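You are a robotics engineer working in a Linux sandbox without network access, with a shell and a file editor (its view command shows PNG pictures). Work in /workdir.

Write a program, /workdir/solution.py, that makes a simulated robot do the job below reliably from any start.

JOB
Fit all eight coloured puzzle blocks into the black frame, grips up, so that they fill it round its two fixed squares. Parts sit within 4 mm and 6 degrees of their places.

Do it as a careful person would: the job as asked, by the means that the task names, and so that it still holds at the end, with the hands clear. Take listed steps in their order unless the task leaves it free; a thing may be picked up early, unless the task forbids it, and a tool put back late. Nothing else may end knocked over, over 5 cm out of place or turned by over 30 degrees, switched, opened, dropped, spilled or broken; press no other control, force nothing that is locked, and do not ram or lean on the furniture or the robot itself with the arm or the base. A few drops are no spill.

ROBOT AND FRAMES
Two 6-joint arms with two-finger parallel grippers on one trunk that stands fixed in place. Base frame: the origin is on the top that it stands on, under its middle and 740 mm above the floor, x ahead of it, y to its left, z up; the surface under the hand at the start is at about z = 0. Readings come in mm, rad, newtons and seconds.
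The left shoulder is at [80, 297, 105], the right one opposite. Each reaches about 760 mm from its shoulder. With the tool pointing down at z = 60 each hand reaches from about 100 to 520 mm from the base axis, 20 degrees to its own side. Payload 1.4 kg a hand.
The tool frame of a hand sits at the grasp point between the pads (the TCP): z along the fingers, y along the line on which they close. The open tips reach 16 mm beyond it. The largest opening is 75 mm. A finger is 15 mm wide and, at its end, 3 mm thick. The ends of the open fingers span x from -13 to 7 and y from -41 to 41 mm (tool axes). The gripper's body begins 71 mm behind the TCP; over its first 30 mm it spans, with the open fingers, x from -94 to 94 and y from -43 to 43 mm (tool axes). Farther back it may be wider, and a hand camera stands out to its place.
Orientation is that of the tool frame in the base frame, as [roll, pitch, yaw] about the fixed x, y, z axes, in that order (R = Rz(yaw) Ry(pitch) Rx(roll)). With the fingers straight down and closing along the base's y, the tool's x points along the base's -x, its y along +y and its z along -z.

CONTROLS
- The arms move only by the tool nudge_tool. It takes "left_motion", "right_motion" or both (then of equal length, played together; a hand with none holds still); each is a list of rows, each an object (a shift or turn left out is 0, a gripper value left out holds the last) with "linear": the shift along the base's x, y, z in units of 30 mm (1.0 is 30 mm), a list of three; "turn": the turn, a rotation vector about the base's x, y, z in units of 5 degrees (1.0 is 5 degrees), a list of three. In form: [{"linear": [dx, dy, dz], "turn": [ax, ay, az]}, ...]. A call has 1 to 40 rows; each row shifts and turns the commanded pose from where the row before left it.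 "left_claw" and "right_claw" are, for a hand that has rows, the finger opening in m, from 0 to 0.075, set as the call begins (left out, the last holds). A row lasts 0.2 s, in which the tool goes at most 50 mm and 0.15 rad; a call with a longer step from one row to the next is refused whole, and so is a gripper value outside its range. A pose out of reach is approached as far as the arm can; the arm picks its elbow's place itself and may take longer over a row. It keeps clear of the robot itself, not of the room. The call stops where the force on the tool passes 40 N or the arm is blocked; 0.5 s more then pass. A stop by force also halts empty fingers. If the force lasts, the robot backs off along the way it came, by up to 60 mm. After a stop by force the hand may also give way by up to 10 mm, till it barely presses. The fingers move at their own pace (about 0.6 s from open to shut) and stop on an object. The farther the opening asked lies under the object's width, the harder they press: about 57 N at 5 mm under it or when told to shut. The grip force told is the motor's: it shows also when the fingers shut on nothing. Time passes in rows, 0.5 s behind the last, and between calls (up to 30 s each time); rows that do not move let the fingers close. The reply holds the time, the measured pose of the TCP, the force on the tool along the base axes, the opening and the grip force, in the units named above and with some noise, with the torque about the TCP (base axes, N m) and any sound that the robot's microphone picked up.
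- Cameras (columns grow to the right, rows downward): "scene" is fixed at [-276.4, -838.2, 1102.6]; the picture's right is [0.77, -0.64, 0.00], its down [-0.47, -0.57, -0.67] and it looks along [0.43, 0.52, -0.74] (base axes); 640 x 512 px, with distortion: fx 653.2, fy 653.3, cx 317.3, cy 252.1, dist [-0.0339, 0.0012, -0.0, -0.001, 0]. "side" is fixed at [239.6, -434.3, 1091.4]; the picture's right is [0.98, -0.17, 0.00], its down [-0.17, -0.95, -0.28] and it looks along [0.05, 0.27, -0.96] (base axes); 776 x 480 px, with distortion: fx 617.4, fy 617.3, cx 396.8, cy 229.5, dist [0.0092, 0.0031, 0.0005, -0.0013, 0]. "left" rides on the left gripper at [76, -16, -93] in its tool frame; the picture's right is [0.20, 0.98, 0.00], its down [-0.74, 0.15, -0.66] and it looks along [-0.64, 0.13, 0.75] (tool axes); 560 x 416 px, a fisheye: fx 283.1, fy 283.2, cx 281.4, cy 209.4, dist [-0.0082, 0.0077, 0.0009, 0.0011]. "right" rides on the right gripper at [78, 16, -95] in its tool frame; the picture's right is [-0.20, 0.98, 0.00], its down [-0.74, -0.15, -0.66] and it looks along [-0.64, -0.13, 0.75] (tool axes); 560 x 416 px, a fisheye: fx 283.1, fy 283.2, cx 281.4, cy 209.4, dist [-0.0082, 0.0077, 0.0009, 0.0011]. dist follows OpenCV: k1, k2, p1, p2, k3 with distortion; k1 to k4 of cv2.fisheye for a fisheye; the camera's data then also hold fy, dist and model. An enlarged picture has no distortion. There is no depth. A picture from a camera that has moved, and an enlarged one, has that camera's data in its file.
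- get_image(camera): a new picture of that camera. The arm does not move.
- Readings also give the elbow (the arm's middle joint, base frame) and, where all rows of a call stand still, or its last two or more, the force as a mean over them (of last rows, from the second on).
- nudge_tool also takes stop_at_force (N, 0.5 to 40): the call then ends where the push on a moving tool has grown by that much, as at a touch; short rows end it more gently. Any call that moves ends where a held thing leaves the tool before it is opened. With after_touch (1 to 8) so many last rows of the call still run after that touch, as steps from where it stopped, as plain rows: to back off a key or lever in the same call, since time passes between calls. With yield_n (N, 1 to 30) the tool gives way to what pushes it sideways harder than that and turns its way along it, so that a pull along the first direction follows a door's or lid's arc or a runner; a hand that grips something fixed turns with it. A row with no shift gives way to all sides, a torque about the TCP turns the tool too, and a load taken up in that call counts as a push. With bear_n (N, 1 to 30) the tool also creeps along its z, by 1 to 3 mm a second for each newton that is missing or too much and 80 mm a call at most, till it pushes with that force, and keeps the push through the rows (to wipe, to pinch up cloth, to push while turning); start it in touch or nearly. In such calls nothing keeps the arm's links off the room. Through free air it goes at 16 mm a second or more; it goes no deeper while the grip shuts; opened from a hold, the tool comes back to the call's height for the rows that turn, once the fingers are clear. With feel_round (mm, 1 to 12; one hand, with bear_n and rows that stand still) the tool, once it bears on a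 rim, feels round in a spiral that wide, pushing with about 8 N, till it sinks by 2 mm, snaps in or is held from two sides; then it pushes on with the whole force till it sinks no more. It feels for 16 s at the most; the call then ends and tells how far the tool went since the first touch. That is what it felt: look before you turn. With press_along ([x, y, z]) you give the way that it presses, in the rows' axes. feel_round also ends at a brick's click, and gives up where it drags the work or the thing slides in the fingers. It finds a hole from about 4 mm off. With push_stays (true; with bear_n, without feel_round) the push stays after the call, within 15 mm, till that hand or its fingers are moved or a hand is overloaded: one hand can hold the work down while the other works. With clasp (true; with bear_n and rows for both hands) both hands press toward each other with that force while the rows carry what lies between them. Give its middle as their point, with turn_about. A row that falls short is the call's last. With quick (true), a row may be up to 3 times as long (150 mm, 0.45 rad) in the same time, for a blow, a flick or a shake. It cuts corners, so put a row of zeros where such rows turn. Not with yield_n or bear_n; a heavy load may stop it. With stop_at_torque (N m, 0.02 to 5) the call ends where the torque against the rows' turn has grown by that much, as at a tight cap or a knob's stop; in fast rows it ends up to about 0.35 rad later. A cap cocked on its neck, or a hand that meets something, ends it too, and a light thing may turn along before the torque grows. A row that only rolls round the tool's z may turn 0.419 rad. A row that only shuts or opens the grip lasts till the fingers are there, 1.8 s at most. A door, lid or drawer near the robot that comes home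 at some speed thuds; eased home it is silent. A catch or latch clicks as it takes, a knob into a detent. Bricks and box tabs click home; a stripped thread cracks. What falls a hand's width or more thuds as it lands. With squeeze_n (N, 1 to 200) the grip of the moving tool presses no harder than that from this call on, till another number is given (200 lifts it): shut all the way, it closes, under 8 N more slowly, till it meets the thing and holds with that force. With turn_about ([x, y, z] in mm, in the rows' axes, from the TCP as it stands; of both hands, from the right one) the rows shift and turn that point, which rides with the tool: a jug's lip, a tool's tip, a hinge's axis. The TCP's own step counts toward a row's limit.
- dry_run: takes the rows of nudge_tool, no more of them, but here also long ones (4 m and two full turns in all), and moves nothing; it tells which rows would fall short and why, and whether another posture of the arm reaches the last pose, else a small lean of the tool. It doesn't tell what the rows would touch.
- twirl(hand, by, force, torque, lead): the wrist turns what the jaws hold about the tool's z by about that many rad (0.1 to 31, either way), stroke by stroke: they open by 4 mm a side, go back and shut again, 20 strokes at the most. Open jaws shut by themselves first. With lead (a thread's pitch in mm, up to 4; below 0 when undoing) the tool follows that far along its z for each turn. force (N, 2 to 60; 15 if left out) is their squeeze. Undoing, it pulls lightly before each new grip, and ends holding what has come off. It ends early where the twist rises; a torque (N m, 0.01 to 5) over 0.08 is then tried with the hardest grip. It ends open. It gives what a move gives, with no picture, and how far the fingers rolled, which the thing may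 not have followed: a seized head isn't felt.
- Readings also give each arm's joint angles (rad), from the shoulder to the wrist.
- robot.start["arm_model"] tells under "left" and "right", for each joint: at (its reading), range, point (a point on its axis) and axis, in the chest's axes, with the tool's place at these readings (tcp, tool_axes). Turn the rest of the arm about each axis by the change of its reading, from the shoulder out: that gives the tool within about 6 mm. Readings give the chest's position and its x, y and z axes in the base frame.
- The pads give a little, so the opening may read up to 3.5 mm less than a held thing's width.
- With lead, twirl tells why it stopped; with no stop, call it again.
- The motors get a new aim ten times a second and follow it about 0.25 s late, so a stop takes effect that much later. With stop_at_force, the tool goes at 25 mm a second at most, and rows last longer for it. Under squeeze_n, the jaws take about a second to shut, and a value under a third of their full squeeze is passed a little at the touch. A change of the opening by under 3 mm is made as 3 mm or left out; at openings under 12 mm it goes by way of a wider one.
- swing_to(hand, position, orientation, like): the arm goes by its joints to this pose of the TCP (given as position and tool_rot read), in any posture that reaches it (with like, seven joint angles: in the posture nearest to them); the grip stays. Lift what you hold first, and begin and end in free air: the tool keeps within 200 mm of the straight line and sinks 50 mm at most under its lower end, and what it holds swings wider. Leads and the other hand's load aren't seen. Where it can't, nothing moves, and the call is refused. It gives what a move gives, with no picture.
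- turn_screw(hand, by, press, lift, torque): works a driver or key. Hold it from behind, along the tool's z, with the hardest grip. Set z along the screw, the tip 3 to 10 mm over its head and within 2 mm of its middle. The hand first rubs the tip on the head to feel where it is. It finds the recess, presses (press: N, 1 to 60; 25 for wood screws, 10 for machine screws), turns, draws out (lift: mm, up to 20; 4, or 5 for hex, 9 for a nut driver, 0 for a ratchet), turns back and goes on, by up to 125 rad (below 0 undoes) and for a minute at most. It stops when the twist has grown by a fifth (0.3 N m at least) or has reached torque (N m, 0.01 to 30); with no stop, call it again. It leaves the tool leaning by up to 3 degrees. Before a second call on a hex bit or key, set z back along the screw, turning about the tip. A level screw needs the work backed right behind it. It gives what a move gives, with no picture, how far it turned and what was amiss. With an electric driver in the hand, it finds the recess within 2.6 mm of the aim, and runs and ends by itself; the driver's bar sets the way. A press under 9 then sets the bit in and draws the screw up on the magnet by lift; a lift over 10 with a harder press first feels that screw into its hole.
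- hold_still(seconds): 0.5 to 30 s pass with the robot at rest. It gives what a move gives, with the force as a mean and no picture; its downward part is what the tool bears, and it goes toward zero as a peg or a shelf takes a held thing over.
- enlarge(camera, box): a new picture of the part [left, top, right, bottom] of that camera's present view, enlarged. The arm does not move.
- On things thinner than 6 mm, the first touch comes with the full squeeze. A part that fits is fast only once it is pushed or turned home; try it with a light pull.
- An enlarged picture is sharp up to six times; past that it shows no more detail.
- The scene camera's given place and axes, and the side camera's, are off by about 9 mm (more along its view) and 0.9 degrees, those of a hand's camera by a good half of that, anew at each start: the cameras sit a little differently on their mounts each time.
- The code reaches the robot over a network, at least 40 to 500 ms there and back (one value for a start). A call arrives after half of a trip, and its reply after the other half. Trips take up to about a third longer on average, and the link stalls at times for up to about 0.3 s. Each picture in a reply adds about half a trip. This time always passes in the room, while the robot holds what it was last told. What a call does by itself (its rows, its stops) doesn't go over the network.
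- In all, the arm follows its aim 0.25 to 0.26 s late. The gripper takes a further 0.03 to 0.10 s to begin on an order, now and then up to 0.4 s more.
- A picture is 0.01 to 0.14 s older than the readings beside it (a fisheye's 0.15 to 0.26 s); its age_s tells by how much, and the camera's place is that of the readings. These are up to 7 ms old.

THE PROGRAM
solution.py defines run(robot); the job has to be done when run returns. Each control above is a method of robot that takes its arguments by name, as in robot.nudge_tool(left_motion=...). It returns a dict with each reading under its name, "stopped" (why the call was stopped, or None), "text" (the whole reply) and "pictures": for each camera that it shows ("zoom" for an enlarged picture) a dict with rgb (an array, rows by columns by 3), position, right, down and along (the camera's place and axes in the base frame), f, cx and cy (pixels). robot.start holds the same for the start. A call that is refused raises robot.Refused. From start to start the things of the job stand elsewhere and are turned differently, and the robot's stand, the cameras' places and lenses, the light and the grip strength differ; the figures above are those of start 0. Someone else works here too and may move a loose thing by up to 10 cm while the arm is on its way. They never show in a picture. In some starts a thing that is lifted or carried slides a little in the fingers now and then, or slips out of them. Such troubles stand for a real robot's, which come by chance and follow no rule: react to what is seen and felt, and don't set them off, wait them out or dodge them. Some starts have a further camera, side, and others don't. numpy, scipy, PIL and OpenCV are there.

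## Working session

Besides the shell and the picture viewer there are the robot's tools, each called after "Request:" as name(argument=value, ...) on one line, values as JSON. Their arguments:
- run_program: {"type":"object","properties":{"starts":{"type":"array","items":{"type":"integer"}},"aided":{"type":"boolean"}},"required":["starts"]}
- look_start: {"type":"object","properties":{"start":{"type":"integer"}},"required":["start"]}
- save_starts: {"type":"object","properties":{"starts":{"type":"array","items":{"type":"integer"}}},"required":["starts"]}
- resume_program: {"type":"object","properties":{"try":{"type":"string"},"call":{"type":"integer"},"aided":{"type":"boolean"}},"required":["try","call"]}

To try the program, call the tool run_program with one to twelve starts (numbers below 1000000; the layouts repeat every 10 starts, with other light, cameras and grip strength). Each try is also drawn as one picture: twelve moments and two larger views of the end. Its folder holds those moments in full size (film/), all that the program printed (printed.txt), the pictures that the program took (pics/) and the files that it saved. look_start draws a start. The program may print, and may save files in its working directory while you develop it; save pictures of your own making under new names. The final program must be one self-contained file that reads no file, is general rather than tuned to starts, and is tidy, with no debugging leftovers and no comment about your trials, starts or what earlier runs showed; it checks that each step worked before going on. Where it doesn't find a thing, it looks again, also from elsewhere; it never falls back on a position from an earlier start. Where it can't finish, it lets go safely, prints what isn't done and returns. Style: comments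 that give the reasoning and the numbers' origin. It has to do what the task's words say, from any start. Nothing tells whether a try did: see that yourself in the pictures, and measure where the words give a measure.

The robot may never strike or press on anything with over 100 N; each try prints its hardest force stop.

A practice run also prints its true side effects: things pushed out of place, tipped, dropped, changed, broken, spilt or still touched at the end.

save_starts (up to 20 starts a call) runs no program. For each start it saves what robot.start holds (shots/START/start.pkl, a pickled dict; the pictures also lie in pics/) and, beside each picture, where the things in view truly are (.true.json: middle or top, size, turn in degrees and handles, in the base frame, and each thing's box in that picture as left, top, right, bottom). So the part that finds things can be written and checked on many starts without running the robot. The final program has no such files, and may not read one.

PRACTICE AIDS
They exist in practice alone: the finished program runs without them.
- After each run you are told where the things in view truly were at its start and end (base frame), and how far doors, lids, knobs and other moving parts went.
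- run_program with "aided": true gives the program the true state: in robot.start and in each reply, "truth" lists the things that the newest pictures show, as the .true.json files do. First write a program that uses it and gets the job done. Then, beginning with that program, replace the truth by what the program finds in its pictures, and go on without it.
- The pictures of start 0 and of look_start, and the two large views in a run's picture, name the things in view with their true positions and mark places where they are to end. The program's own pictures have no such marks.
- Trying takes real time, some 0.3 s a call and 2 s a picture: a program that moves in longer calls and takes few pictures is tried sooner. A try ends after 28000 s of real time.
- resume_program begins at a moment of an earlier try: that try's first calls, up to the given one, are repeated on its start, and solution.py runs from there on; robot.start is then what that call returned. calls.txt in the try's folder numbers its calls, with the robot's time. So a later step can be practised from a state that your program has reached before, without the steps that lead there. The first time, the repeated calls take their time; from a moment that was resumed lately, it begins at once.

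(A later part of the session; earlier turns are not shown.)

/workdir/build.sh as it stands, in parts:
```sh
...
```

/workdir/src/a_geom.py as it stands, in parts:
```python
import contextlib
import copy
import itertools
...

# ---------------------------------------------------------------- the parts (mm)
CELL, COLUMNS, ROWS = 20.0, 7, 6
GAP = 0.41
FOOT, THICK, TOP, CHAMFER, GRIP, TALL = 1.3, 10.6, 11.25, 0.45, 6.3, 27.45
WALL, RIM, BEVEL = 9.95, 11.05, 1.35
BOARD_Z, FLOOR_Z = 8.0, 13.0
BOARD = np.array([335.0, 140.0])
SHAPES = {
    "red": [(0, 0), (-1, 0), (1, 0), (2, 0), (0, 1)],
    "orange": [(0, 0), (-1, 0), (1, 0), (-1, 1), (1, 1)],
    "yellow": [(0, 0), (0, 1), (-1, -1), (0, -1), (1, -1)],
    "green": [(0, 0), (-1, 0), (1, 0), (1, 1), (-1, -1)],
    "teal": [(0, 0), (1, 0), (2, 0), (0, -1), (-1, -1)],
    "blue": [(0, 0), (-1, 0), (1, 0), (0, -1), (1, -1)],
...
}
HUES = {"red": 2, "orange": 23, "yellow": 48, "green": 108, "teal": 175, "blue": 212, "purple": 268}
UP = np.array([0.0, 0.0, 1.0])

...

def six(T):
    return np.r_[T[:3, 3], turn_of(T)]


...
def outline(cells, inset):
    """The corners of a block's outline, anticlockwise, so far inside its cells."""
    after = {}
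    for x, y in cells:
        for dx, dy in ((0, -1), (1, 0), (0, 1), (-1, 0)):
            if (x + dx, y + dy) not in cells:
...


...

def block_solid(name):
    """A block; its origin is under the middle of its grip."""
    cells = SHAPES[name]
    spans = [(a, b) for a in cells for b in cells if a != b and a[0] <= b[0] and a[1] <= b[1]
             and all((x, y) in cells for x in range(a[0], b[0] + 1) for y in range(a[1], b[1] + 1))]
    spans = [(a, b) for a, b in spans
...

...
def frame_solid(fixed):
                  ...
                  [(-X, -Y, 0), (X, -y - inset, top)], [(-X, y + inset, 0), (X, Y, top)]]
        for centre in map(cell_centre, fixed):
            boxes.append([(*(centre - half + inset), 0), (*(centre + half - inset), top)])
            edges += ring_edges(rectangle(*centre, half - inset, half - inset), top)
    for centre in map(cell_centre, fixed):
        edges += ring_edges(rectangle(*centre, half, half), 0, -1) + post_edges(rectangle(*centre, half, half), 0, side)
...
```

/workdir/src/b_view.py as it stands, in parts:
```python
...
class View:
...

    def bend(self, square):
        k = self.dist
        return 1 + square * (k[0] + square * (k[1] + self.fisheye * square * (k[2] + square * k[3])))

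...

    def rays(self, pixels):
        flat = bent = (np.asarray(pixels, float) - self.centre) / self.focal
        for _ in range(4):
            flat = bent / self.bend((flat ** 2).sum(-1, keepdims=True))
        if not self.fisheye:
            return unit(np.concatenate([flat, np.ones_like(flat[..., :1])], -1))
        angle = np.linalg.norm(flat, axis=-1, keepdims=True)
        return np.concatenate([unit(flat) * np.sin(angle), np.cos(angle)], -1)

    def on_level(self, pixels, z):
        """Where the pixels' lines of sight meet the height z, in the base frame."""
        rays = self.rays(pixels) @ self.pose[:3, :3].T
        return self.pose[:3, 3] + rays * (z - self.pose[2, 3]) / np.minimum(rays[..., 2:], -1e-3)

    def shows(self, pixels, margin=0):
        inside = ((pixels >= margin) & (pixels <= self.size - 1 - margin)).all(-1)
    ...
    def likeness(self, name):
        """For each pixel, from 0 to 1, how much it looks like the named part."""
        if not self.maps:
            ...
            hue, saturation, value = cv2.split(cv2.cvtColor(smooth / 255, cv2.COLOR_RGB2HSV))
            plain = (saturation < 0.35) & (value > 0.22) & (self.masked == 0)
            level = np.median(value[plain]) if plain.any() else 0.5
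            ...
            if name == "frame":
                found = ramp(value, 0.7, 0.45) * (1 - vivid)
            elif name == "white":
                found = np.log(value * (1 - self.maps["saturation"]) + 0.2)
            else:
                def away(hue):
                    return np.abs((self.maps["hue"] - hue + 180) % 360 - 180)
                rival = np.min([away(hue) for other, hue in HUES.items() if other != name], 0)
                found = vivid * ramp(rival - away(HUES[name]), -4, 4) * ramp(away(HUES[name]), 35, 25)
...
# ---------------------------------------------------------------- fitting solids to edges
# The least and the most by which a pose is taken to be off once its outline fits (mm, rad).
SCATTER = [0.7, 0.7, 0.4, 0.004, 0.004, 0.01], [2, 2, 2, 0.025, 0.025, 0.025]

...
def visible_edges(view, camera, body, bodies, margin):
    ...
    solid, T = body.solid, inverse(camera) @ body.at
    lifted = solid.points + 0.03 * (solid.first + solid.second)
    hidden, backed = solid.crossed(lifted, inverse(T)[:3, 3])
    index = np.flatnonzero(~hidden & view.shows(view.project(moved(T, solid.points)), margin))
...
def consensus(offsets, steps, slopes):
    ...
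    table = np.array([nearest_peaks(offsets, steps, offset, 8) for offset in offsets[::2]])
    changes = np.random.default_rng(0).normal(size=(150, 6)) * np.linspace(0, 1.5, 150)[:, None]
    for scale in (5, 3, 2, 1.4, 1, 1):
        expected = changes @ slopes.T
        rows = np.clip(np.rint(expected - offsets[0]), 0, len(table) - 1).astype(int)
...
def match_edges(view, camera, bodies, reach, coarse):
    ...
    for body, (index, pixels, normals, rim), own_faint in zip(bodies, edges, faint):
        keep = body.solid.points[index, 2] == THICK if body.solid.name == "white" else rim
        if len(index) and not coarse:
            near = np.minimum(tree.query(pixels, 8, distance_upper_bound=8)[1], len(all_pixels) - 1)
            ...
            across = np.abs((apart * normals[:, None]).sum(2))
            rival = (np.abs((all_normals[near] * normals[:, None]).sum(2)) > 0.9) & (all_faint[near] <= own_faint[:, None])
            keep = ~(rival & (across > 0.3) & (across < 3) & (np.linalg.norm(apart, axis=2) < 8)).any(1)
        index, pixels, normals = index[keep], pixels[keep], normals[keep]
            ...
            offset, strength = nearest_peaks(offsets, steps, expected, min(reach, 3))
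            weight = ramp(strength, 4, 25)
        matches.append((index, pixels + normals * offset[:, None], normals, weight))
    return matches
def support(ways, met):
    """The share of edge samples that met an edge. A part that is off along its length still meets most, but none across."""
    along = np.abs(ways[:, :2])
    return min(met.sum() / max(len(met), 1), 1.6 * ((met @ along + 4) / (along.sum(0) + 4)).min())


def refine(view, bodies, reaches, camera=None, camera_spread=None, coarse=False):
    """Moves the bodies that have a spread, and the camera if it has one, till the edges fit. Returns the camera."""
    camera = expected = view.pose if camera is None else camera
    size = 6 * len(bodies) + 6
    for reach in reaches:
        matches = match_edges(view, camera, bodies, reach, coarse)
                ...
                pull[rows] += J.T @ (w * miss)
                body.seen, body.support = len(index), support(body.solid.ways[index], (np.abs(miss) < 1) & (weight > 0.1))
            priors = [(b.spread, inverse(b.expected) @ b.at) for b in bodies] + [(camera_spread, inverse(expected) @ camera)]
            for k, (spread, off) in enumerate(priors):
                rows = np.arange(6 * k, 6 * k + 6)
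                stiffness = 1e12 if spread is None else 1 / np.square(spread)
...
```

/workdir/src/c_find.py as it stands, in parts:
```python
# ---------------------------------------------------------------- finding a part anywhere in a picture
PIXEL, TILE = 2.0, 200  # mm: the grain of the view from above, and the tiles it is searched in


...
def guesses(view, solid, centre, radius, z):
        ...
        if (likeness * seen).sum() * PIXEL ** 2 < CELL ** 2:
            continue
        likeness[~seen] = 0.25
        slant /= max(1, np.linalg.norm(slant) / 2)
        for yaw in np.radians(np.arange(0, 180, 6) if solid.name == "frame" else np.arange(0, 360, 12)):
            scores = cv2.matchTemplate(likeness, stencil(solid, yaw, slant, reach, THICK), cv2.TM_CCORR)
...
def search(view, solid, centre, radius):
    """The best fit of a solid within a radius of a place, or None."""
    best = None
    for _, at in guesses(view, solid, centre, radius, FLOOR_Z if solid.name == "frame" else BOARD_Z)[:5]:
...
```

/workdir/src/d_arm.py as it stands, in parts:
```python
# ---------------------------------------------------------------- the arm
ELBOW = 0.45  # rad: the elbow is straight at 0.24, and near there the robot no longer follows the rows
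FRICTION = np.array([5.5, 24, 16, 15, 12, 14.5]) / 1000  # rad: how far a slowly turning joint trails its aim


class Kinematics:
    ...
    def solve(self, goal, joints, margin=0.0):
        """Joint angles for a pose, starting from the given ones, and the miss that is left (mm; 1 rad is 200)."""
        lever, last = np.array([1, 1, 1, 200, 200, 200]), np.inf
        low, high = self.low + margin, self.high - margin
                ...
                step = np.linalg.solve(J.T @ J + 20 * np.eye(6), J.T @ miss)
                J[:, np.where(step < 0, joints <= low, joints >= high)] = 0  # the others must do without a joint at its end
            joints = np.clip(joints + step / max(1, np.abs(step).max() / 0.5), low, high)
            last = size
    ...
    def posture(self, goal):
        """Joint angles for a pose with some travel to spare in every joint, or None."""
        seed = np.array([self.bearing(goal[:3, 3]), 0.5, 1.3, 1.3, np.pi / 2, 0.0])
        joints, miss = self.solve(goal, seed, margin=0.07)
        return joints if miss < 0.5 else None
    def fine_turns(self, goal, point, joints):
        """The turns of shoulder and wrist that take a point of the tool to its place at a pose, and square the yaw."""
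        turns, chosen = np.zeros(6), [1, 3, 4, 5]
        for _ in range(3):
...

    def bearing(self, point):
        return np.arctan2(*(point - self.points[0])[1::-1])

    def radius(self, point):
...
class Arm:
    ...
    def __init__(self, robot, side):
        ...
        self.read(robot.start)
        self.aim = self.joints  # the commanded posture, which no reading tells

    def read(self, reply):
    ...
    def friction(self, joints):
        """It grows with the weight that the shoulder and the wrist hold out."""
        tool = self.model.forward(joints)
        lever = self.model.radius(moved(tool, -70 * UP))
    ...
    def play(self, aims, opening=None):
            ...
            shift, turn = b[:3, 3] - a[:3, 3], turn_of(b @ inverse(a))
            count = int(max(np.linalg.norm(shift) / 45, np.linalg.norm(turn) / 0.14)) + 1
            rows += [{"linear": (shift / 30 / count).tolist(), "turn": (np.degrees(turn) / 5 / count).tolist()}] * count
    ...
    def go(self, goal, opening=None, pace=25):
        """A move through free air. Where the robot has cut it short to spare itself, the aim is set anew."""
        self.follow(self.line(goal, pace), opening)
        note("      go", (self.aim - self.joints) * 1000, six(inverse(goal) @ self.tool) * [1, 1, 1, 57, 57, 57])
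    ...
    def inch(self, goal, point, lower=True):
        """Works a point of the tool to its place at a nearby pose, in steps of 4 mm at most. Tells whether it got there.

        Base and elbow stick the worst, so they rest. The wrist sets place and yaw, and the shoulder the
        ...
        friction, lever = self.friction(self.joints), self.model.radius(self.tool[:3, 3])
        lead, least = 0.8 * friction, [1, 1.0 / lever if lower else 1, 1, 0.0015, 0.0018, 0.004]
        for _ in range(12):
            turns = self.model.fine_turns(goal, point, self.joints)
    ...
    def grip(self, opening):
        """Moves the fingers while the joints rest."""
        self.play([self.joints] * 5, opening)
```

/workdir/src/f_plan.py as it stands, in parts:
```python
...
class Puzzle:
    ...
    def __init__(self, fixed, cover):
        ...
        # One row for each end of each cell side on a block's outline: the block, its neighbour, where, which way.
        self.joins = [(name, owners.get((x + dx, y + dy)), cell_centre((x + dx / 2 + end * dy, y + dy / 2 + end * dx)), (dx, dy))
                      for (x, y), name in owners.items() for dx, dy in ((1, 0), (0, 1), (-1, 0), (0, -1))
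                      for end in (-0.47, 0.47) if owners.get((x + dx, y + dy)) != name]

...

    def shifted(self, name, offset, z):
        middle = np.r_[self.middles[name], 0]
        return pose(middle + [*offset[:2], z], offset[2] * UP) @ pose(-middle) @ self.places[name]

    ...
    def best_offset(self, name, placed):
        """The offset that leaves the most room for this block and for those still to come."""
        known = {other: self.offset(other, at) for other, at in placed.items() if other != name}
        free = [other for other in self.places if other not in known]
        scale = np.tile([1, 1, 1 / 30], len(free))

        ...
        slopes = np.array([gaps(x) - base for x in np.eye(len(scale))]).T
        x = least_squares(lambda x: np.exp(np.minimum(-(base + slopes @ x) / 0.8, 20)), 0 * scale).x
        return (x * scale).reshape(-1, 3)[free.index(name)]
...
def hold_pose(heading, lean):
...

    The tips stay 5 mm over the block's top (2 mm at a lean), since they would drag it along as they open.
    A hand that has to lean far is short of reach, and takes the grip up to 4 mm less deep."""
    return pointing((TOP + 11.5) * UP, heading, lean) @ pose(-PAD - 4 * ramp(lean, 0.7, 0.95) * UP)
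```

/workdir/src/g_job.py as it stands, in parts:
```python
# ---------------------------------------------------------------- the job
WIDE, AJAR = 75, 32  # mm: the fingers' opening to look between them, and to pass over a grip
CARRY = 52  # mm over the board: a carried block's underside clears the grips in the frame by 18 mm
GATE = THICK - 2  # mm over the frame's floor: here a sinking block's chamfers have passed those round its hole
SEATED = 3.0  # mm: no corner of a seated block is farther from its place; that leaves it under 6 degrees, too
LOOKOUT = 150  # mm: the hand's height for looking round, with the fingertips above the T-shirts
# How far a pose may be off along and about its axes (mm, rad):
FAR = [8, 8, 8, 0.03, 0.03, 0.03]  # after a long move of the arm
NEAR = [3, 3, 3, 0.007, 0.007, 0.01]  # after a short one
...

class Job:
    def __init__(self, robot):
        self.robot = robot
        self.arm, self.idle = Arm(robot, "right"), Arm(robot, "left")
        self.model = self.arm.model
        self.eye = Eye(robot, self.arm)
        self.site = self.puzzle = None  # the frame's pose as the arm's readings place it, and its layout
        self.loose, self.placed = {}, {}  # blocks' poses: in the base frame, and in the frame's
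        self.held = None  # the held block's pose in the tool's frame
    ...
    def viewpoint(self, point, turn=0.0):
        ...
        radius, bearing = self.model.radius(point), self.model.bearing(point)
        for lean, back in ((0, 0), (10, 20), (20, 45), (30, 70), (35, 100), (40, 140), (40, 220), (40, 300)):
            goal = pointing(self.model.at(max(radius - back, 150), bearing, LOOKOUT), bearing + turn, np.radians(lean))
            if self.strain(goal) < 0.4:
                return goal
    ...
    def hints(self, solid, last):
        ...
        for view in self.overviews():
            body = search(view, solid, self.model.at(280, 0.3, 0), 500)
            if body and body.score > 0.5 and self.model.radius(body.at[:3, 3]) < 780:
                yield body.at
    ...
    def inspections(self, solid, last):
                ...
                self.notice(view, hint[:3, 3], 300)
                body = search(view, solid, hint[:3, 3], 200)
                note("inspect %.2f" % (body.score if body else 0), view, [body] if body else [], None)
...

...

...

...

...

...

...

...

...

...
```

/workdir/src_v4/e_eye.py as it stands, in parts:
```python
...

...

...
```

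```bash
cd /workdir; cp -r src src_v5; python3 - <<'E'
import re
def edit(path, pairs):
    s=open(path).read()
    for a,b in pairs:
        assert s.count(a)==1,(path,a,s.count(a))
        s=s.replace(a,b)
    open(path,'w').write(s)

edit('src/a_geom.py',[
('import contextlib\n','''"""Fits the eight puzzle blocks into the black frame, with the right arm.

The blocks have under a millimetre of play, while the arm's readings are off by several millimetres and degrees.
So nothing is placed by readings alone. Solid models of the parts are fitted to the edges in the hand camera's
pictures; that tells how a block stands to the fingers and to the frame, and the readings only carry it over
short moves.

1. Find where the hand's camera sits, by the fingertips.
2. Find the frame and its two fixed squares, and solve the puzzle for them.
3. For each block: find it and take it by its grip. Where no hold reaches both the block and its place, set it
   down nearer and take it anew. Line it up over its hole, sink it, let go, and look whether it is seated.
4. With the hand clear, look over all eight.

A step that fails its check raises Setback: the hand backs off, and frame and block are looked for afresh.
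Lengths are in mm and angles in rad.
"""
import contextlib
'''),
('''# ---------------------------------------------------------------- the parts (mm)
CELL, COLUMNS, ROWS = 20.0, 7, 6
GAP = 0.41
FOOT, THICK, TOP, CHAMFER, GRIP, TALL = 1.3, 10.6, 11.25, 0.45, 6.3, 27.45
WALL, RIM, BEVEL = 9.95, 11.05, 1.35
BOARD_Z, FLOOR_Z = 8.0, 13.0
BOARD = np.array([335.0, 140.0])
SHAPES = {
''','''# ---------------------------------------------------------------- the parts
# Their shapes, sizes and colours were measured in the cameras' pictures.
CELL, COLUMNS, ROWS = 20.0, 7, 6  # the frame's grid: eight blocks of five cells and two fixed squares make 42
GAP = 0.41  # each part stays this far inside its cells, so neighbours have twice as much play
# Heights over a block's underside: of its sides' lower and upper edge, its top, and its grip's top.
FOOT, THICK, TOP, TALL = 1.3, 10.6, 11.25, 27.45
CHAMFER, GRIP = 0.45, 6.3  # the width of the chamfer round its top, and half that of its square grip
WALL, RIM, BEVEL = 9.95, 11.05, 1.35  # the frame's wall: thickness, height, and the lead-in along its inner edge
BOARD = np.array([335.0, 140.0])  # half the length and width of the board; the frame is held in its middle
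BOARD_Z, FLOOR_Z = 8.0, 13.0  # the heights of the board and of the frame's floor over the table
# Each block's cells as seen from above, with its grip on (0, 0).
SHAPES = {
'''),
('HUES = {"red": 2, "orange": 23, "yellow": 48, "green": 108, "teal": 175, "blue": 212, "purple": 268}\n',
 'HUES = {"red": 2, "orange": 23, "yellow": 48, "green": 108, "teal": 175, "blue": 212, "purple": 268}  # degrees\n'),
('''def six(T):
''','''def six(T):
    """A pose's shift and rotation vector."""
'''),
('''    after = {}
    for x, y in cells:
''','''    after = {}  # for each corner on the outline the next one, in half cells
    for x, y in cells:
'''),
('''    cells = SHAPES[name]
    spans = [(a, b)''','''    cells = SHAPES[name]
    # Its boxes are the largest rectangles of cells. They overlap, so no line of sight slips through between two.
    spans = [(a, b)'''),
('''    for centre in map(cell_centre, fixed):
        edges += ring_edges(rectangle(*centre, half, half), 0, -1) + post_edges(rectangle(*centre, half, half), 0, side)
''','''    for centre in map(cell_centre, fixed):
        square = rectangle(*centre, half, half)
        edges += ring_edges(square, 0, -1) + post_edges(square, 0, side)
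'''),
])

edit('src/b_view.py',[
('''    def bend(self, square):
''','''    def bend(self, square):
        """OpenCV's radial distortion. The tangential terms stay under a pixel and are left out."""
'''),
('''    def rays(self, pixels):
        flat = bent = (np.asarray(pixels, float) - self.centre) / self.focal
        for _ in range(4):
            flat = bent / self.bend((flat ** 2).sum(-1, keepdims=True))
        if not self.fisheye:
            return unit(np.concatenate([flat, np.ones_like(flat[..., :1])], -1))
        angle = np.linalg.norm(flat, axis=-1, keepdims=True)
        return np.concatenate([unit(flat) * np.sin(angle), np.cos(angle)], -1)

    def on_level(self, pixels, z):
        """Where the pixels' lines of sight meet the height z, in the base frame."""
        rays = self.rays(pixels) @ self.pose[:3, :3].T
        return self.pose[:3, 3] + rays * (z - self.pose[2, 3]) / np.minimum(rays[..., 2:], -1e-3)

''',''),
('''            plain = (saturation < 0.35)''','''            # Brightness is taken against that of the grey table and board, so the exposure does not matter.
            plain = (saturation < 0.35)'''),
('''                found = ramp(value, 0.7, 0.45) * (1 - vivid)
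''','''                found = ramp(value, 0.7, 0.45) * (1 - vivid)  # colourless, and about half as light or less
'''),
('''                found = np.log(value * (1 - self.maps["saturation"]) + 0.2)
''','''                found = np.log(value * (1 - self.maps["saturation"]) + 0.2)  # only its steps count, in any light
'''),
('''                rival = np.min(''','''                # A colour cast shifts the hues, so a pixel goes to the nearest one, up to 30 degrees away.
                rival = np.min('''),
('''        """For each pixel, from 0 to 1, how much it looks like the named part."""''','''        """For each pixel, from about 0 to 1, how much it looks like the named part."""'''),
('''# The least and the most by which a pose is taken to be off once its outline fits (mm, rad).
''','''# The least and the most by which a pose is taken to be off once its outline fits, along and about its axes.
'''),
('''    lifted = solid.points + 0.03 * (solid.first + solid.second)
''','''    lifted = solid.points + 0.03 * (solid.first + solid.second)  # just clear of the solid's own boxes
'''),
('''    rows = np.arange''','''    rows = np.arange''') if False else ('''    changes = np.random.default_rng(0)''','''    changes = np.random.default_rng(0)'''),
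('''    for scale in (5, 3, 2, 1.4, 1, 1):
''','''    for scale in (5, 3, 2, 1.4, 1, 1):  # pixels: how far off a step may lie and still count
'''),
('''        keep = body.solid.points[index, 2] == THICK if body.solid.name == "white" else rim
''','''        # The white block's outline is lost against the board; the edge of its top stands out from its sides.
        keep = body.solid.points[index, 2] == THICK if body.solid.name == "white" else rim
'''),
('''            rival = (np.abs((all_normals[near] * normals[:, None]).sum(2)) > 0.9) & (all_faint[near] <= own_faint[:, None])
''','''            parallel = np.abs((all_normals[near] * normals[:, None]).sum(2)) > 0.9
            rival = parallel & (all_faint[near] <= own_faint[:, None])
            # Steps are taken over a pixel and a half, so edges under three pixels apart blur into one.
'''),
('''            weight = ramp(strength, 4, 25)
''','''            weight = ramp(strength, 4, 25)  # levels of 255; the grain alone makes steps of about 4
'''),
('''    """The share of edge samples that met an edge. A part that is off along its length still meets most, but none across."""
''','''    """The share of edge samples that met an edge.

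    A part that is off along its length still meets most, but none across, so each direction needs its share."""
'''),
('''    """Moves the bodies that have a spread, and the camera if it has one, till the edges fit. Returns the camera."""
''','''    """Moves the bodies that have a spread, and the camera if it has one, till the edges fit. Returns the camera.

    For each search length in pixels, the edges are matched anew and followed by three robust Gauss-Newton steps."""
'''),
('''                body.seen, body.support = len(index), support(body.solid.ways[index], (np.abs(miss) < 1) & (weight > 0.1))
            priors = [(b.spread, inverse(b.expected) @ b.at) for b in bodies] + [(camera_spread, inverse(expected) @ camera)]
            for k, (spread, off) in enumerate(priors):
''','''                body.seen = len(index)
                body.support = support(body.solid.ways[index], (np.abs(miss) < 1) & (weight > 0.1))
            priors = [(body.spread, inverse(body.expected) @ body.at) for body in bodies]
            for k, (spread, off) in enumerate([*priors, (camera_spread, inverse(expected) @ camera)]):
'''),
])

edit('src/c_find.py',[
('''PIXEL, TILE = 2.0, 200  # mm: the grain of the view from above, and the tiles it is searched in
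''','''PIXEL = 2.0  # the grain of the view from above: about that of the scene camera on the table
TILE = 200  # it is searched in tiles, within each of which the parts are seen from much the same side
'''),
('''            continue
        likeness[~seen] = 0.25
''','''            continue  # not even one cell of that colour
        likeness[~seen] = 0.25  # what is hidden speaks neither for nor against
'''),
('''        for yaw in np.radians(''','''        # From one turn to the next, the solid's far ends move by half a cell.
        for yaw in np.radians('''),
('''    """The best fit of a solid within a radius of a place, or None."""
''','''    """The best fit of a solid within a radius of a place, or None. A true one scores over 0.5, a plain one 0.8."""
'''),
])

edit('src/d_arm.py',[
('''ELBOW = 0.45  # rad: the elbow is straight at 0.24, and near there the robot no longer follows the rows
FRICTION = np.array([5.5, 24, 16, 15, 12, 14.5]) / 1000  # rad: how far a slowly turning joint trails its aim
''','''# The joints, from 0 to 5: base, shoulder, elbow, and the wrist's pitch, yaw and roll.
ELBOW = 0.45  # the elbow is straight at 0.24, and near there the robot no longer follows the rows
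# How far each joint trails its aim, measured by turning it slowly to and fro. At the tool that is up to 10 mm.
FRICTION = np.array([5.5, 24, 16, 15, 12, 14.5]) / 1000
'''),
('''        """Joint angles for a pose, starting from the given ones, and the miss that is left (mm; 1 rad is 200)."""
''','''        """Joint angles for a pose, starting from the given ones, and the miss that is left.

        A damped Newton iteration, in which a turn counts as the shift it gives 200 mm away."""
'''),
('''                J[:, np.where(step < 0, joints <= low, joints >= high)] = 0  # the others must do without a joint at its end
''','''                J[:, np.where(step < 0, joints <= low, joints >= high)] = 0  # do without a joint at its end
'''),
('''        seed = np.array([self.bearing(goal[:3, 3]), 0.5, 1.3, 1.3, np.pi / 2, 0.0])
''','''        seed = np.array([self.bearing(goal[:3, 3]), 0.5, 1.3, 1.3, np.pi / 2, 0.0])  # elbow up, fingers down
'''),
('''        """The turns of shoulder and wrist that take a point of the tool to its place at a pose, and square the yaw."""
''','''        """The turns of shoulder and wrist that give a point of the tool its place at a pose, and the tool its yaw."""
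'''),
('''    def bearing(self, point):
''','''    def bearing(self, point):
        """With the radius and the height, a point's place round the axis of the arm's base."""
'''),
('''        """It grows with the weight that the shoulder and the wrist hold out."""
''','''        """How far the joints trail in a posture: more, the farther shoulder and wrist hold their weight out."""
'''),
('''        self.aim = self.joints  # the commanded posture, which no reading tells
''','''        self.aim = self.joints  # the commanded posture, which no reading tells
'''),
('''            count = int(max(''','''            # The robot takes 50 mm and 0.15 rad a row and 40 rows a call, in units of 30 mm and 5 degrees.
            count = int(max('''),
('''        """A move through free air. Where the robot has cut it short to spare itself, the aim is set anew."""
''','''        """A move through free air. Where it falls short by more than friction explains, the aim is set anew."""
'''),
('''        """Works a point of the tool to its place at a nearby pose, in steps of 4 mm at most. Tells whether it got there.
''','''        """Works a point of the tool to its place at a nearby pose, 4 mm at a time. Tells whether it got there.
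'''),
('''        lead, least = 0.8 * friction, [1, 1.0 / lever if lower else 1, 1, 0.0015, 0.0018, 0.004]
''','''        # A turn is not made that is worth under 1 mm in height, or 0.3 mm across.
        lead, least = 0.8 * friction, [1, 1.0 / lever if lower else 1, 1, 0.0015, 0.0018, 0.004]
'''),
('''        """Moves the fingers while the joints rest."""
''','''        """Moves the fingers while the joints rest, for a second: they take 0.6 s, and may begin 0.4 s late."""
'''),
])

edit('src/e_eye.py',[
('''TIP_X, TIP_Y, TIP_Z = 5.5, 1.5, 16.0  # a fingertip's corner nearest the camera; y from the pad outward
# Cuts through a finger, as the camera shows it: z, x of its back, y of its inner and outer face.
''','''# The fingers in the tool's frame, as the hand's camera shows them; y counts from the pad outward.
TIP_X, TIP_Y, TIP_Z = 5.5, 1.5, 16.0  # the middle of a fingertip's edge toward the camera
# Cuts through a finger: z, x of its back, y of its inner and outer face.
'''),
('''LENS_RIM = 0.97  # rad off its axis''','''LENS_RIM = 0.97  # so far off its axis'''),
('''    def mask(self, view):
''','''    def mask(self, view):
        """Blanks out the fingers and the gripper's body, whose edges would be taken for the parts'."""
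'''),
('''        labels = cv2.connectedComponents(np.uint8(light < np.mean(np.percentile(light, [1, 60]))))[1]
        seen = []
''','''        labels = cv2.connectedComponents(np.uint8(light < np.mean(np.percentile(light, [1, 60]))))[1]
        seen = []
        # A finger enters the band from the hand's side and touches none of its other borders.
'''),
('''                found = least_squares(lambda shift: (view.project(moved(inverse(self.mount), tips - shift)) - seen).ravel(),
                                      np.zeros(3))
                if np.abs(found.fun).max() < 2.5''','''                found = least_squares(misses, np.zeros(3), args=(seen,))
                if np.abs(found.fun).max() < 2.5'''),
('''        for top in TIP_Z + 14''','''
        def misses(shift, seen):
            return (view.project(moved(inverse(self.mount), tips - shift)) - seen).ravel()
        for top in TIP_Z + 14'''),
])

edit('src/f_plan.py',[
('''        self.joins = [(name, owners.get((x + dx, y + dy)), cell_centre((x + dx / 2 + end * dy, y + dy / 2 + end * dx)), (dx, dy))
''','''        self.joins = [(name, owners.get((x + dx, y + dy)),
                       cell_centre((x + dx / 2 + end * dy, y + dy / 2 + end * dx)), (dx, dy))
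'''),
('''    def shifted(self, name, offset, z):
''','''    def shifted(self, name, offset, z):
        """A block's level pose at an offset from its place, and at a height over the floor."""
'''),
('''        """The offset that leaves the most room for this block and for those still to come."""
''','''        """The offset that leaves the most room for this block and for those still to come.

        Each gap costs more as it narrows, by a factor of e for each GAP; a turn counts at a radius of 30 mm."""
'''),
('''np.exp(np.minimum(-(base + slopes @ x) / 0.8, 20))''','''np.exp(np.minimum(-(base + slopes @ x) / (2 * GAP), 20))'''),
('''    The tips stay 5 mm over the block's top (2 mm at a lean), since they would drag it along as they open.
''','''    The tips stay 5 mm over the block's top (2 mm at a lean); lying on it, they would drag it along as they open.
'''),
])
E
grep -n "on_level\|\.rays(" src/* debug.py
```

```text
(no output)
```

```bash
cd /workdir; python3 - <<'E'
def edit(path, pairs):
    s=open(path).read()
    for a,b in pairs:
        assert s.count(a)==1,(path,a,s.count(a))
        s=s.replace(a,b)
    open(path,'w').write(s)

edit('src/a_geom.py',[
('''def block_solid(name):
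''','''def cell_points(name):
    """The middles of a block's cells, on its underside."""
    return np.array([(CELL * x, CELL * y, 0) for x, y in SHAPES[name]])


def block_solid(name):
'''),
])

edit('src/g_job.py',[
('''WIDE, AJAR = 75, 32  # mm: the fingers' opening to look between them, and to pass over a grip
CARRY = 52  # mm over the board: a carried block's underside clears the grips in the frame by 18 mm
GATE = THICK - 2  # mm over the frame's floor: here a sinking block's chamfers have passed those round its hole
SEATED = 3.0  # mm: no corner of a seated block is farther from its place; that leaves it under 6 degrees, too
LOOKOUT = 150  # mm: the hand's height for looking round, with the fingertips above the T-shirts
# How far a pose may be off along and about its axes (mm, rad):
''','''WIDE, AJAR = 75, 32  # the fingers' opening to look between them, and to pass over a grip with 10 mm a side
EMPTY, TOO_WIDE = 8, 18.3  # a grip reads 9 to 17.8 between the pads, flat or by its corners; a block's body is 19.2
HOVER, POISED = 35, 7  # the hand's heights over a hold: well clear of the grip, and with the tips beside its top
CARRY = 52  # over the board: a carried block's underside clears the grips in the frame by 18 mm
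GATE = THICK - 2  # over the frame's floor: here a sinking block's chamfers have passed those round its hole
SEATED = 3.0  # no corner of a seated block is farther from its place; that is within the job's 4 mm and 6 degrees
LOOKOUT = 150  # the hand's height for looking round, with the fingertips well above what lies on the table
# How far a pose may be off along and about its axes. The readings' error changes with the posture, so it is
# the length of the move since the last look that counts.
'''),
('''class Job:
    def __init__(self, robot):
''','''class Job:
    """All poses in the base frame are as the arm's readings place them, so they hold only near where they were seen."""

    def __init__(self, robot):
'''),
('''        self.site = self.puzzle = None  # the frame's pose as the arm's readings place it, and its layout
''','''        self.site = self.puzzle = None  # the frame's pose and its layout
        self.table = self.model.at(280, 0.3, 0), 500  # the middle and radius of what the arm can reach of the table
'''),
('''        for lean, back in ((0, 0),''','''        # The farther the point, the more the hand has to stay back and lean out.
        for lean, back in ((0, 0),'''),
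('''            goal = pointing(self.model.at(max(radius - back, 150), bearing, LOOKOUT), bearing + turn, np.radians(lean))
''','''            place = self.model.at(max(radius - back, 150), bearing, LOOKOUT)
            goal = pointing(place, bearing + turn, np.radians(lean))
'''),
('''            body = search(view, solid, self.model.at(280, 0.3, 0), 500)
''','''            body = search(view, solid, *self.table)
'''),
('''                return self.notice(View(self.robot.start["pictures"]["scene"]), self.model.at(280, 0.3, 0), 500)
''','''                self.notice(View(self.robot.start["pictures"]["scene"]), *self.table)
                return
'''),
('''                body = search(view, solid, hint[:3, 3], 200)
''','''                body = search(view, solid, hint[:3, 3], 200)  # someone may have moved it by 100 mm
'''),
('''        self.arm.go(pose((LOOKOUT - self.arm.tool[2, 3]) * UP) @ self.arm.tool, 50)
        for goal in [None, *self.rounds()]:
            if goal is not None:
                self.arm.go(goal, 50)
            self.arm.grip(50)
''','''        for goal in [pose((LOOKOUT - self.arm.tool[2, 3]) * UP) @ self.arm.tool, *self.rounds()]:
            self.arm.go(goal, 50)  # at this opening both tips fit in one sharp picture
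            self.arm.grip(50)
'''),
('''            if self.puzzle:
                self.site = at''','''            if self.puzzle:  # without its squares it looks the same from either end
                self.site = at'''),
('''            fixed = [grid[i] for i in np.argsort(-dark)[:2]]
            cover = exact_cover(set(grid) - set(fixed), list(SHAPES)) if np.sort(dark)[-2] > 0.25 + np.sort(dark)[-3] else None
''','''            first, second, third = np.argsort(-dark)[:3]
            fixed = [grid[first], grid[second]]
            cover = dark[second] > dark[third] + 0.25 and exact_cover(set(grid) - set(fixed), list(SHAPES))
'''),
('''        return np.maximum([abs(joints[5]) - 1.6, 0.95 - joints[2], 2 * (joints[3] - 1.35), (115 - room) / 40], 0).sum()
''','''        # Within these bounds the roll, the elbow and the pitch have travel left for any correction.
        excess = [abs(joints[5]) - 1.6, 0.95 - joints[2], 2 * (joints[3] - 1.35), (115 - room) / 40]
        return np.maximum(excess, 0).sum()
'''),
('''        return sum(np.linalg.norm(six(inverse(tool) @ other) * [1, 1, 1, 100, 100, 100]) < 30 for other in self.missed[name])
''','''        apart = [six(inverse(tool) @ other) * [1, 1, 1, 100, 100, 100] for other in self.missed[name]]
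        return sum(np.linalg.norm(step) < 30 for step in apart)
'''),
('''                cells = moved(at, np.c_[CELL * np.array(SHAPES[other]), np.zeros(5)])
''','''                cells = moved(at, cell_points(other))
'''),
('''        place, best, cheapest = self.site @ self.puzzle.places[name], None, 1.5
        middle = np.r_[np.mean(SHAPES[name], 0), 0]
''','''        place, best, cheapest = self.site @ self.puzzle.places[name], None, 1.5
        middle = cell_points(name).mean(0) / CELL
        # With more lean than this, the fingers' backs would meet the grips next to the block's place.
'''),
('''        for twist, lean, quarters in itertools.product(np.radians([0, -12, 12, -24, 24, -35, 35, 45]),
                                                       np.radians([*range(0, 40, 4), *range(40, 70, 2), -8, -16, -24, -32]), range(4)):
''','''        twists = np.radians([0, -12, 12, -24, 24, -35, 35, 45])
        leans = np.radians([*range(0, 40, 4), *range(40, 70, 2), -8, -16, -24, -32])  # far out, each degree counts
        for twist, lean, quarters in itertools.product(twists, leans, range(4)):
'''),
('''        cells = np.c_[CELL * np.array(SHAPES[name]), np.zeros(5)]
        here = (self.arm.tool @ self.held)[:3, 3]
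''','''        here = (self.arm.tool @ self.held)[:3, 3]
        (end, side), yaws = BOARD.astype(int) // 20 * 20 - [40, 60], np.radians(range(0, 360, 15))
'''),
('''            for x, y, yaw in itertools.product(range(-280, 281, 20), range(-80, 81, 20), np.radians(range(0, 360, 15))):
                at = self.site @ pose([x, y, BOARD_Z - FLOOR_Z], yaw * UP)
                if abs(x)''','''            for x, y, yaw in itertools.product(range(-end, end + 1, 20), range(-side, side + 1, 20), yaws):
                at = self.site @ pose([x, y, BOARD_Z - FLOOR_Z], yaw * UP)
                # Wholly on the board, beside the frame, and where the fingers can point straight down.
                if abs(x)'''),
('''self.clearance(name, moved(at, cells)) > room and''','''self.clearance(name, moved(at, cell_points(name))) > room and'''),
('''    def take(self, name, block):
        """Closes in on a block's grip, looking again at each stage, and lifts it. Tells whether the hold is direct."""
        arm, spread, height, strain, missed = self.arm, FAR, 35, -np.inf, self.missed[name]
        for _ in range(6):
            if height == 35 and (spread is FAR or self.strain(block @ hold) > strain + 0.05):
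                hold, direct = self.choose_hold(name, block)
                strain = self.strain(block @ hold)
                note("BLOCK", name, six(block), direct, np.degrees(np.pi - tilt_of(hold)), self.model.posture(block @ hold))
                aimed = block @ hold
            arm.go(''','''    def close_in(self, name, block):
        """Brings the fingertips beside a block's grip, looking again after each move.

        Returns the block's pose, the hold, and whether that is a direct one."""
        arm, spread, height, hold = self.arm, FAR, HOVER, None
        for _ in range(6):
            if hold is None:
                hold, direct = self.choose_hold(name, block)
                aimed = block @ hold
                note("BLOCK", name, six(block), direct, np.degrees(np.pi - tilt_of(hold)), self.model.posture(block @ hold))
            arm.go('''),
('''            if height < 35 and (off < [7, 5, 9, 0.06, 0.06, 0.06]).all():
                break
            # At the edge of the reach, a few mm more call for another hold.
            if height == 35 and (off < [15, 12, 20, 0.15, 0.15, 0.15]).all() and self.strain(block @ hold) <= strain + 0.05:
                arm.anchor()
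                height = 7
        else:
            missed.append(aimed)
            raise Setback("the hand does not get over its grip")
        missed.append(aimed)  # till the fingers have it
        arm.inch(block @ hold, PAD)
''','''            if height == POISED:
                if (off < [7, 5, 9, 0.06, 0.06, 0.06]).all():  # the wrist alone makes up for so much
                    self.missed[name].append(aimed)  # till the fingers have it
                    return block, hold, direct
            elif self.strain(block @ hold) > self.strain(aimed) + 0.05:
                hold = None  # at the edge of the reach, a few mm more call for another hold
            elif (off < [15, 12, 20, 0.15, 0.15, 0.15]).all():
                arm.anchor()
                height = POISED
        self.missed[name].append(aimed)
        raise Setback("the hand does not get over its grip")

    def take(self, name, block):
        """Takes a block by its grip and lifts it. Tells whether the hold is a direct one."""
        arm = self.arm
        block, hold, direct = self.close_in(name, block)
        arm.inch(block @ hold, PAD)
'''),
('''moved(block @ hold, PAD)) > 4:
''','''moved(block @ hold, PAD)) > 4:  # a third of the grip
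'''),
('''        if not 8 < arm.opening < 18.3:  # the grip's diagonal is 17.8 mm, the body's least width 19.2
''','''        if not EMPTY < arm.opening < TOO_WIDE:
'''),
('''        missed.clear()
''','''        self.missed[name].clear()
'''),
('''        if at is None or self.arm.opening < 8:
''','''        if at is None or self.arm.opening < EMPTY:
'''),
('''    def let_go(self, name):
''','''    def let_go(self, name):
        """Opens the fingers and lifts them off the grip."""
'''),
('''        """Fits the frame, the placed blocks and the held one in one picture of a block's place, or of all places."""
''','''        """Fits the frame, the placed blocks and the held one in one picture of a block's place, or of all places.

        The camera's own error then drops out of how the held block stands to its hole. Returns the placed blocks."""
'''),
('''        corners = (moved(self.puzzle.places[name], BLOCKS[name].corners) if name else self.puzzle.solid.corners)
''','''        corners = moved(self.puzzle.places[name], BLOCKS[name].corners) if name else self.puzzle.solid.corners
'''),
('''        if sum((body.support - 0.45) * body.seen for body in fixed) <= 0:
''','''        if sum((body.support - 0.45) * body.seen for body in fixed) <= 0:  # a false fit meets under half of the edges
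'''),
('''        if goal[2, 2] > -0.85 or self.model.solve(goal, self.arm.joints, 0.04)[1] > 2 and self.model.posture(goal) is None:
            raise Setback("it has turned too far in the fingers")
        return goal, moved(self.held, np.r_[np.mean(SHAPES[name], 0) * CELL, 0])
''','''        in_reach = self.model.solve(goal, self.arm.joints, 0.04)[1] <= 2 or self.model.posture(goal) is not None
        if goal[2, 2] > -0.85 or not in_reach:  # at over 30 degrees the fingers would lie on the neighbours
            raise Setback("it has turned too far in the fingers")
        return goal, moved(self.held, cell_points(name).mean(0))
'''),
('''        """Holds the block 3 mm over its hole, so that the shoulder joint alone will sink it through the chamfers."""
''','''        """Holds the block 3 mm over its hole, so that the shoulder joint alone will sink it through the chamfers.

        They take up what is left: the lower one is 1.3 mm high, and the frame's lead-in as wide."""
'''),
('''        return moved(self.in_frame(), np.r_[np.mean(SHAPES[name], 0) * CELL, 0])[2] < 2.5

    def fit_in(self, name):
''','''        return moved(self.in_frame(), cell_points(name).mean(0))[2] < 2.5  # caught on an edge, it is 10 mm up

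    def fit_in(self, name):
        """Carries the held block over the grips, lowers it between them, sinks it, and leaves it there."""
'''),
('''            self.doubt = True
''','''            self.doubt = True  # a neighbour may be out of its place
'''),
('''    def count_in(self, name, at):
''','''    def count_in(self, name, at):
        """Notes a block as placed. It lies flat on the floor, whatever its fit says."""
'''),
('''            self.sight(name, FAR, margin=45)
            if self.distance''','''            # Near its place it may be seated after all, which only the frame in the same picture can tell.
            self.sight(name, FAR, margin=45)
            if self.distance'''),
('''        if self.held is not None and arm.opening < 8:
''','''        if self.held is not None and arm.opening < EMPTY:
'''),
('''            self.tries[name] = 0  # it may lie on top of others
''','''            self.tries[name] = 0  # it goes first, as it may lie on top of others
'''),
('''        """A block gets three tries in a row. What lies on the frame goes first; then the nearest, to clear the way."""
''','''        """What lies on the frame goes first; then the nearest, to clear the way.

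        A block gets three tries in a row, and that three times over."""
'''),
('''        return min((name for name in BLOCKS if name not in self.placed and self.tries[name] < 9), key=rank, default=None)

    def work(self):
''','''        waiting = [name for name in BLOCKS if name not in self.placed and self.tries[name] < 9]
        return min(waiting, key=rank, default=None)

    def work(self):
        """Goes on till all blocks are seen seated, or till the tries or the setbacks are used up."""
'''),
])
E
sh build.sh final; awk 'length>120{print FILENAME": "FNR": "length}' solution.py; python3 - <<'E'
import ast,collections
t=ast.parse(open('/workdir/solution.py').read())
names=collections.Counter()
for n in ast.walk(t):
    if isinstance(n,ast.Name) and isinstance(n.ctx,ast.Load): names[n.id]+=1
    if isinstance(n,ast.Attribute) and isinstance(n.ctx,ast.Load): names[n.attr]+=1
for n in ast.walk(t):
    if isinstance(n,(ast.FunctionDef,ast.ClassDef)) and not names[n.name]: print('unused def',n.name)
    if isinstance(n,ast.Name) and isinstance(n.ctx,ast.Store) and not names[n.id] and n.id!='_': print('unused',n.id,n.lineno)
    if isinstance(n,ast.Attribute) and isinstance(n.ctx,ast.Store) and not names[n.attr]: print('unused attr',n.attr,n.lineno)
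for f in ast.walk(t):
    if isinstance(f,ast.FunctionDef):
        st={n.id for n in ast.walk(f) if isinstance(n,ast.Name) and isinstance(n.ctx,ast.Store)}|{a.arg for a in f.args.args}
        ld={n.id for n in ast.walk(f) if isinstance(n,ast.Name) and isinstance(n.ctx,ast.Load)}
        if st-ld-{'_','self'}: print(f.name,st-ld-{'_'})
E
python3 -c "
import numpy as np
B=np.array([335.,140.]); print(B.astype(int)//20*20-[40,60])"
```

```text
unused def run
unused def __init__
unused def __init__
unused def __init__
unused def __init__
unused def __init__
unused def __init__
unused def __init__
unused def __init__
[280  80]
```

```bash
cd /workdir; python3 - <<'E'
p='src/g_job.py'; s=open(p).read()
a="        # With more lean than this, the fingers' backs would meet the grips next to the block's place.\n"
assert a in s
s=s.replace(a,"        # The camera's view is already 41 degrees off the fingers; with more lean it would see the hole too flat.\n")
a="  # at over 30 degrees the fingers would lie on the neighbours\n"
assert a in s
s=s.replace(a,"  # leaning by over 30 degrees, the hand has no room between the grips\n")
open(p,'w').write(s)
E
sh build.sh; cat judge.py
```

```text
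import sys,glob,re
for d in sorted(glob.glob('runs/%03d_*'%int(sys.argv[1]))):
    N=open(d+'/notes.txt').read().splitlines()
    print(d[5:],'sinks',sum(l.startswith('floor') for l in N),'gates',sum(l.startswith('gate') for l in N),'setdowns',sum(l.startswith('rough') for l in N),'minseat',min([float(l.split()[2]) for l in N if l.startswith('seat')] or [0]),'minclose',sorted(float(l.split()[3].split('/')[0]) for l in N if re.match(r' *\[\d+\] close',l))[:3])
```

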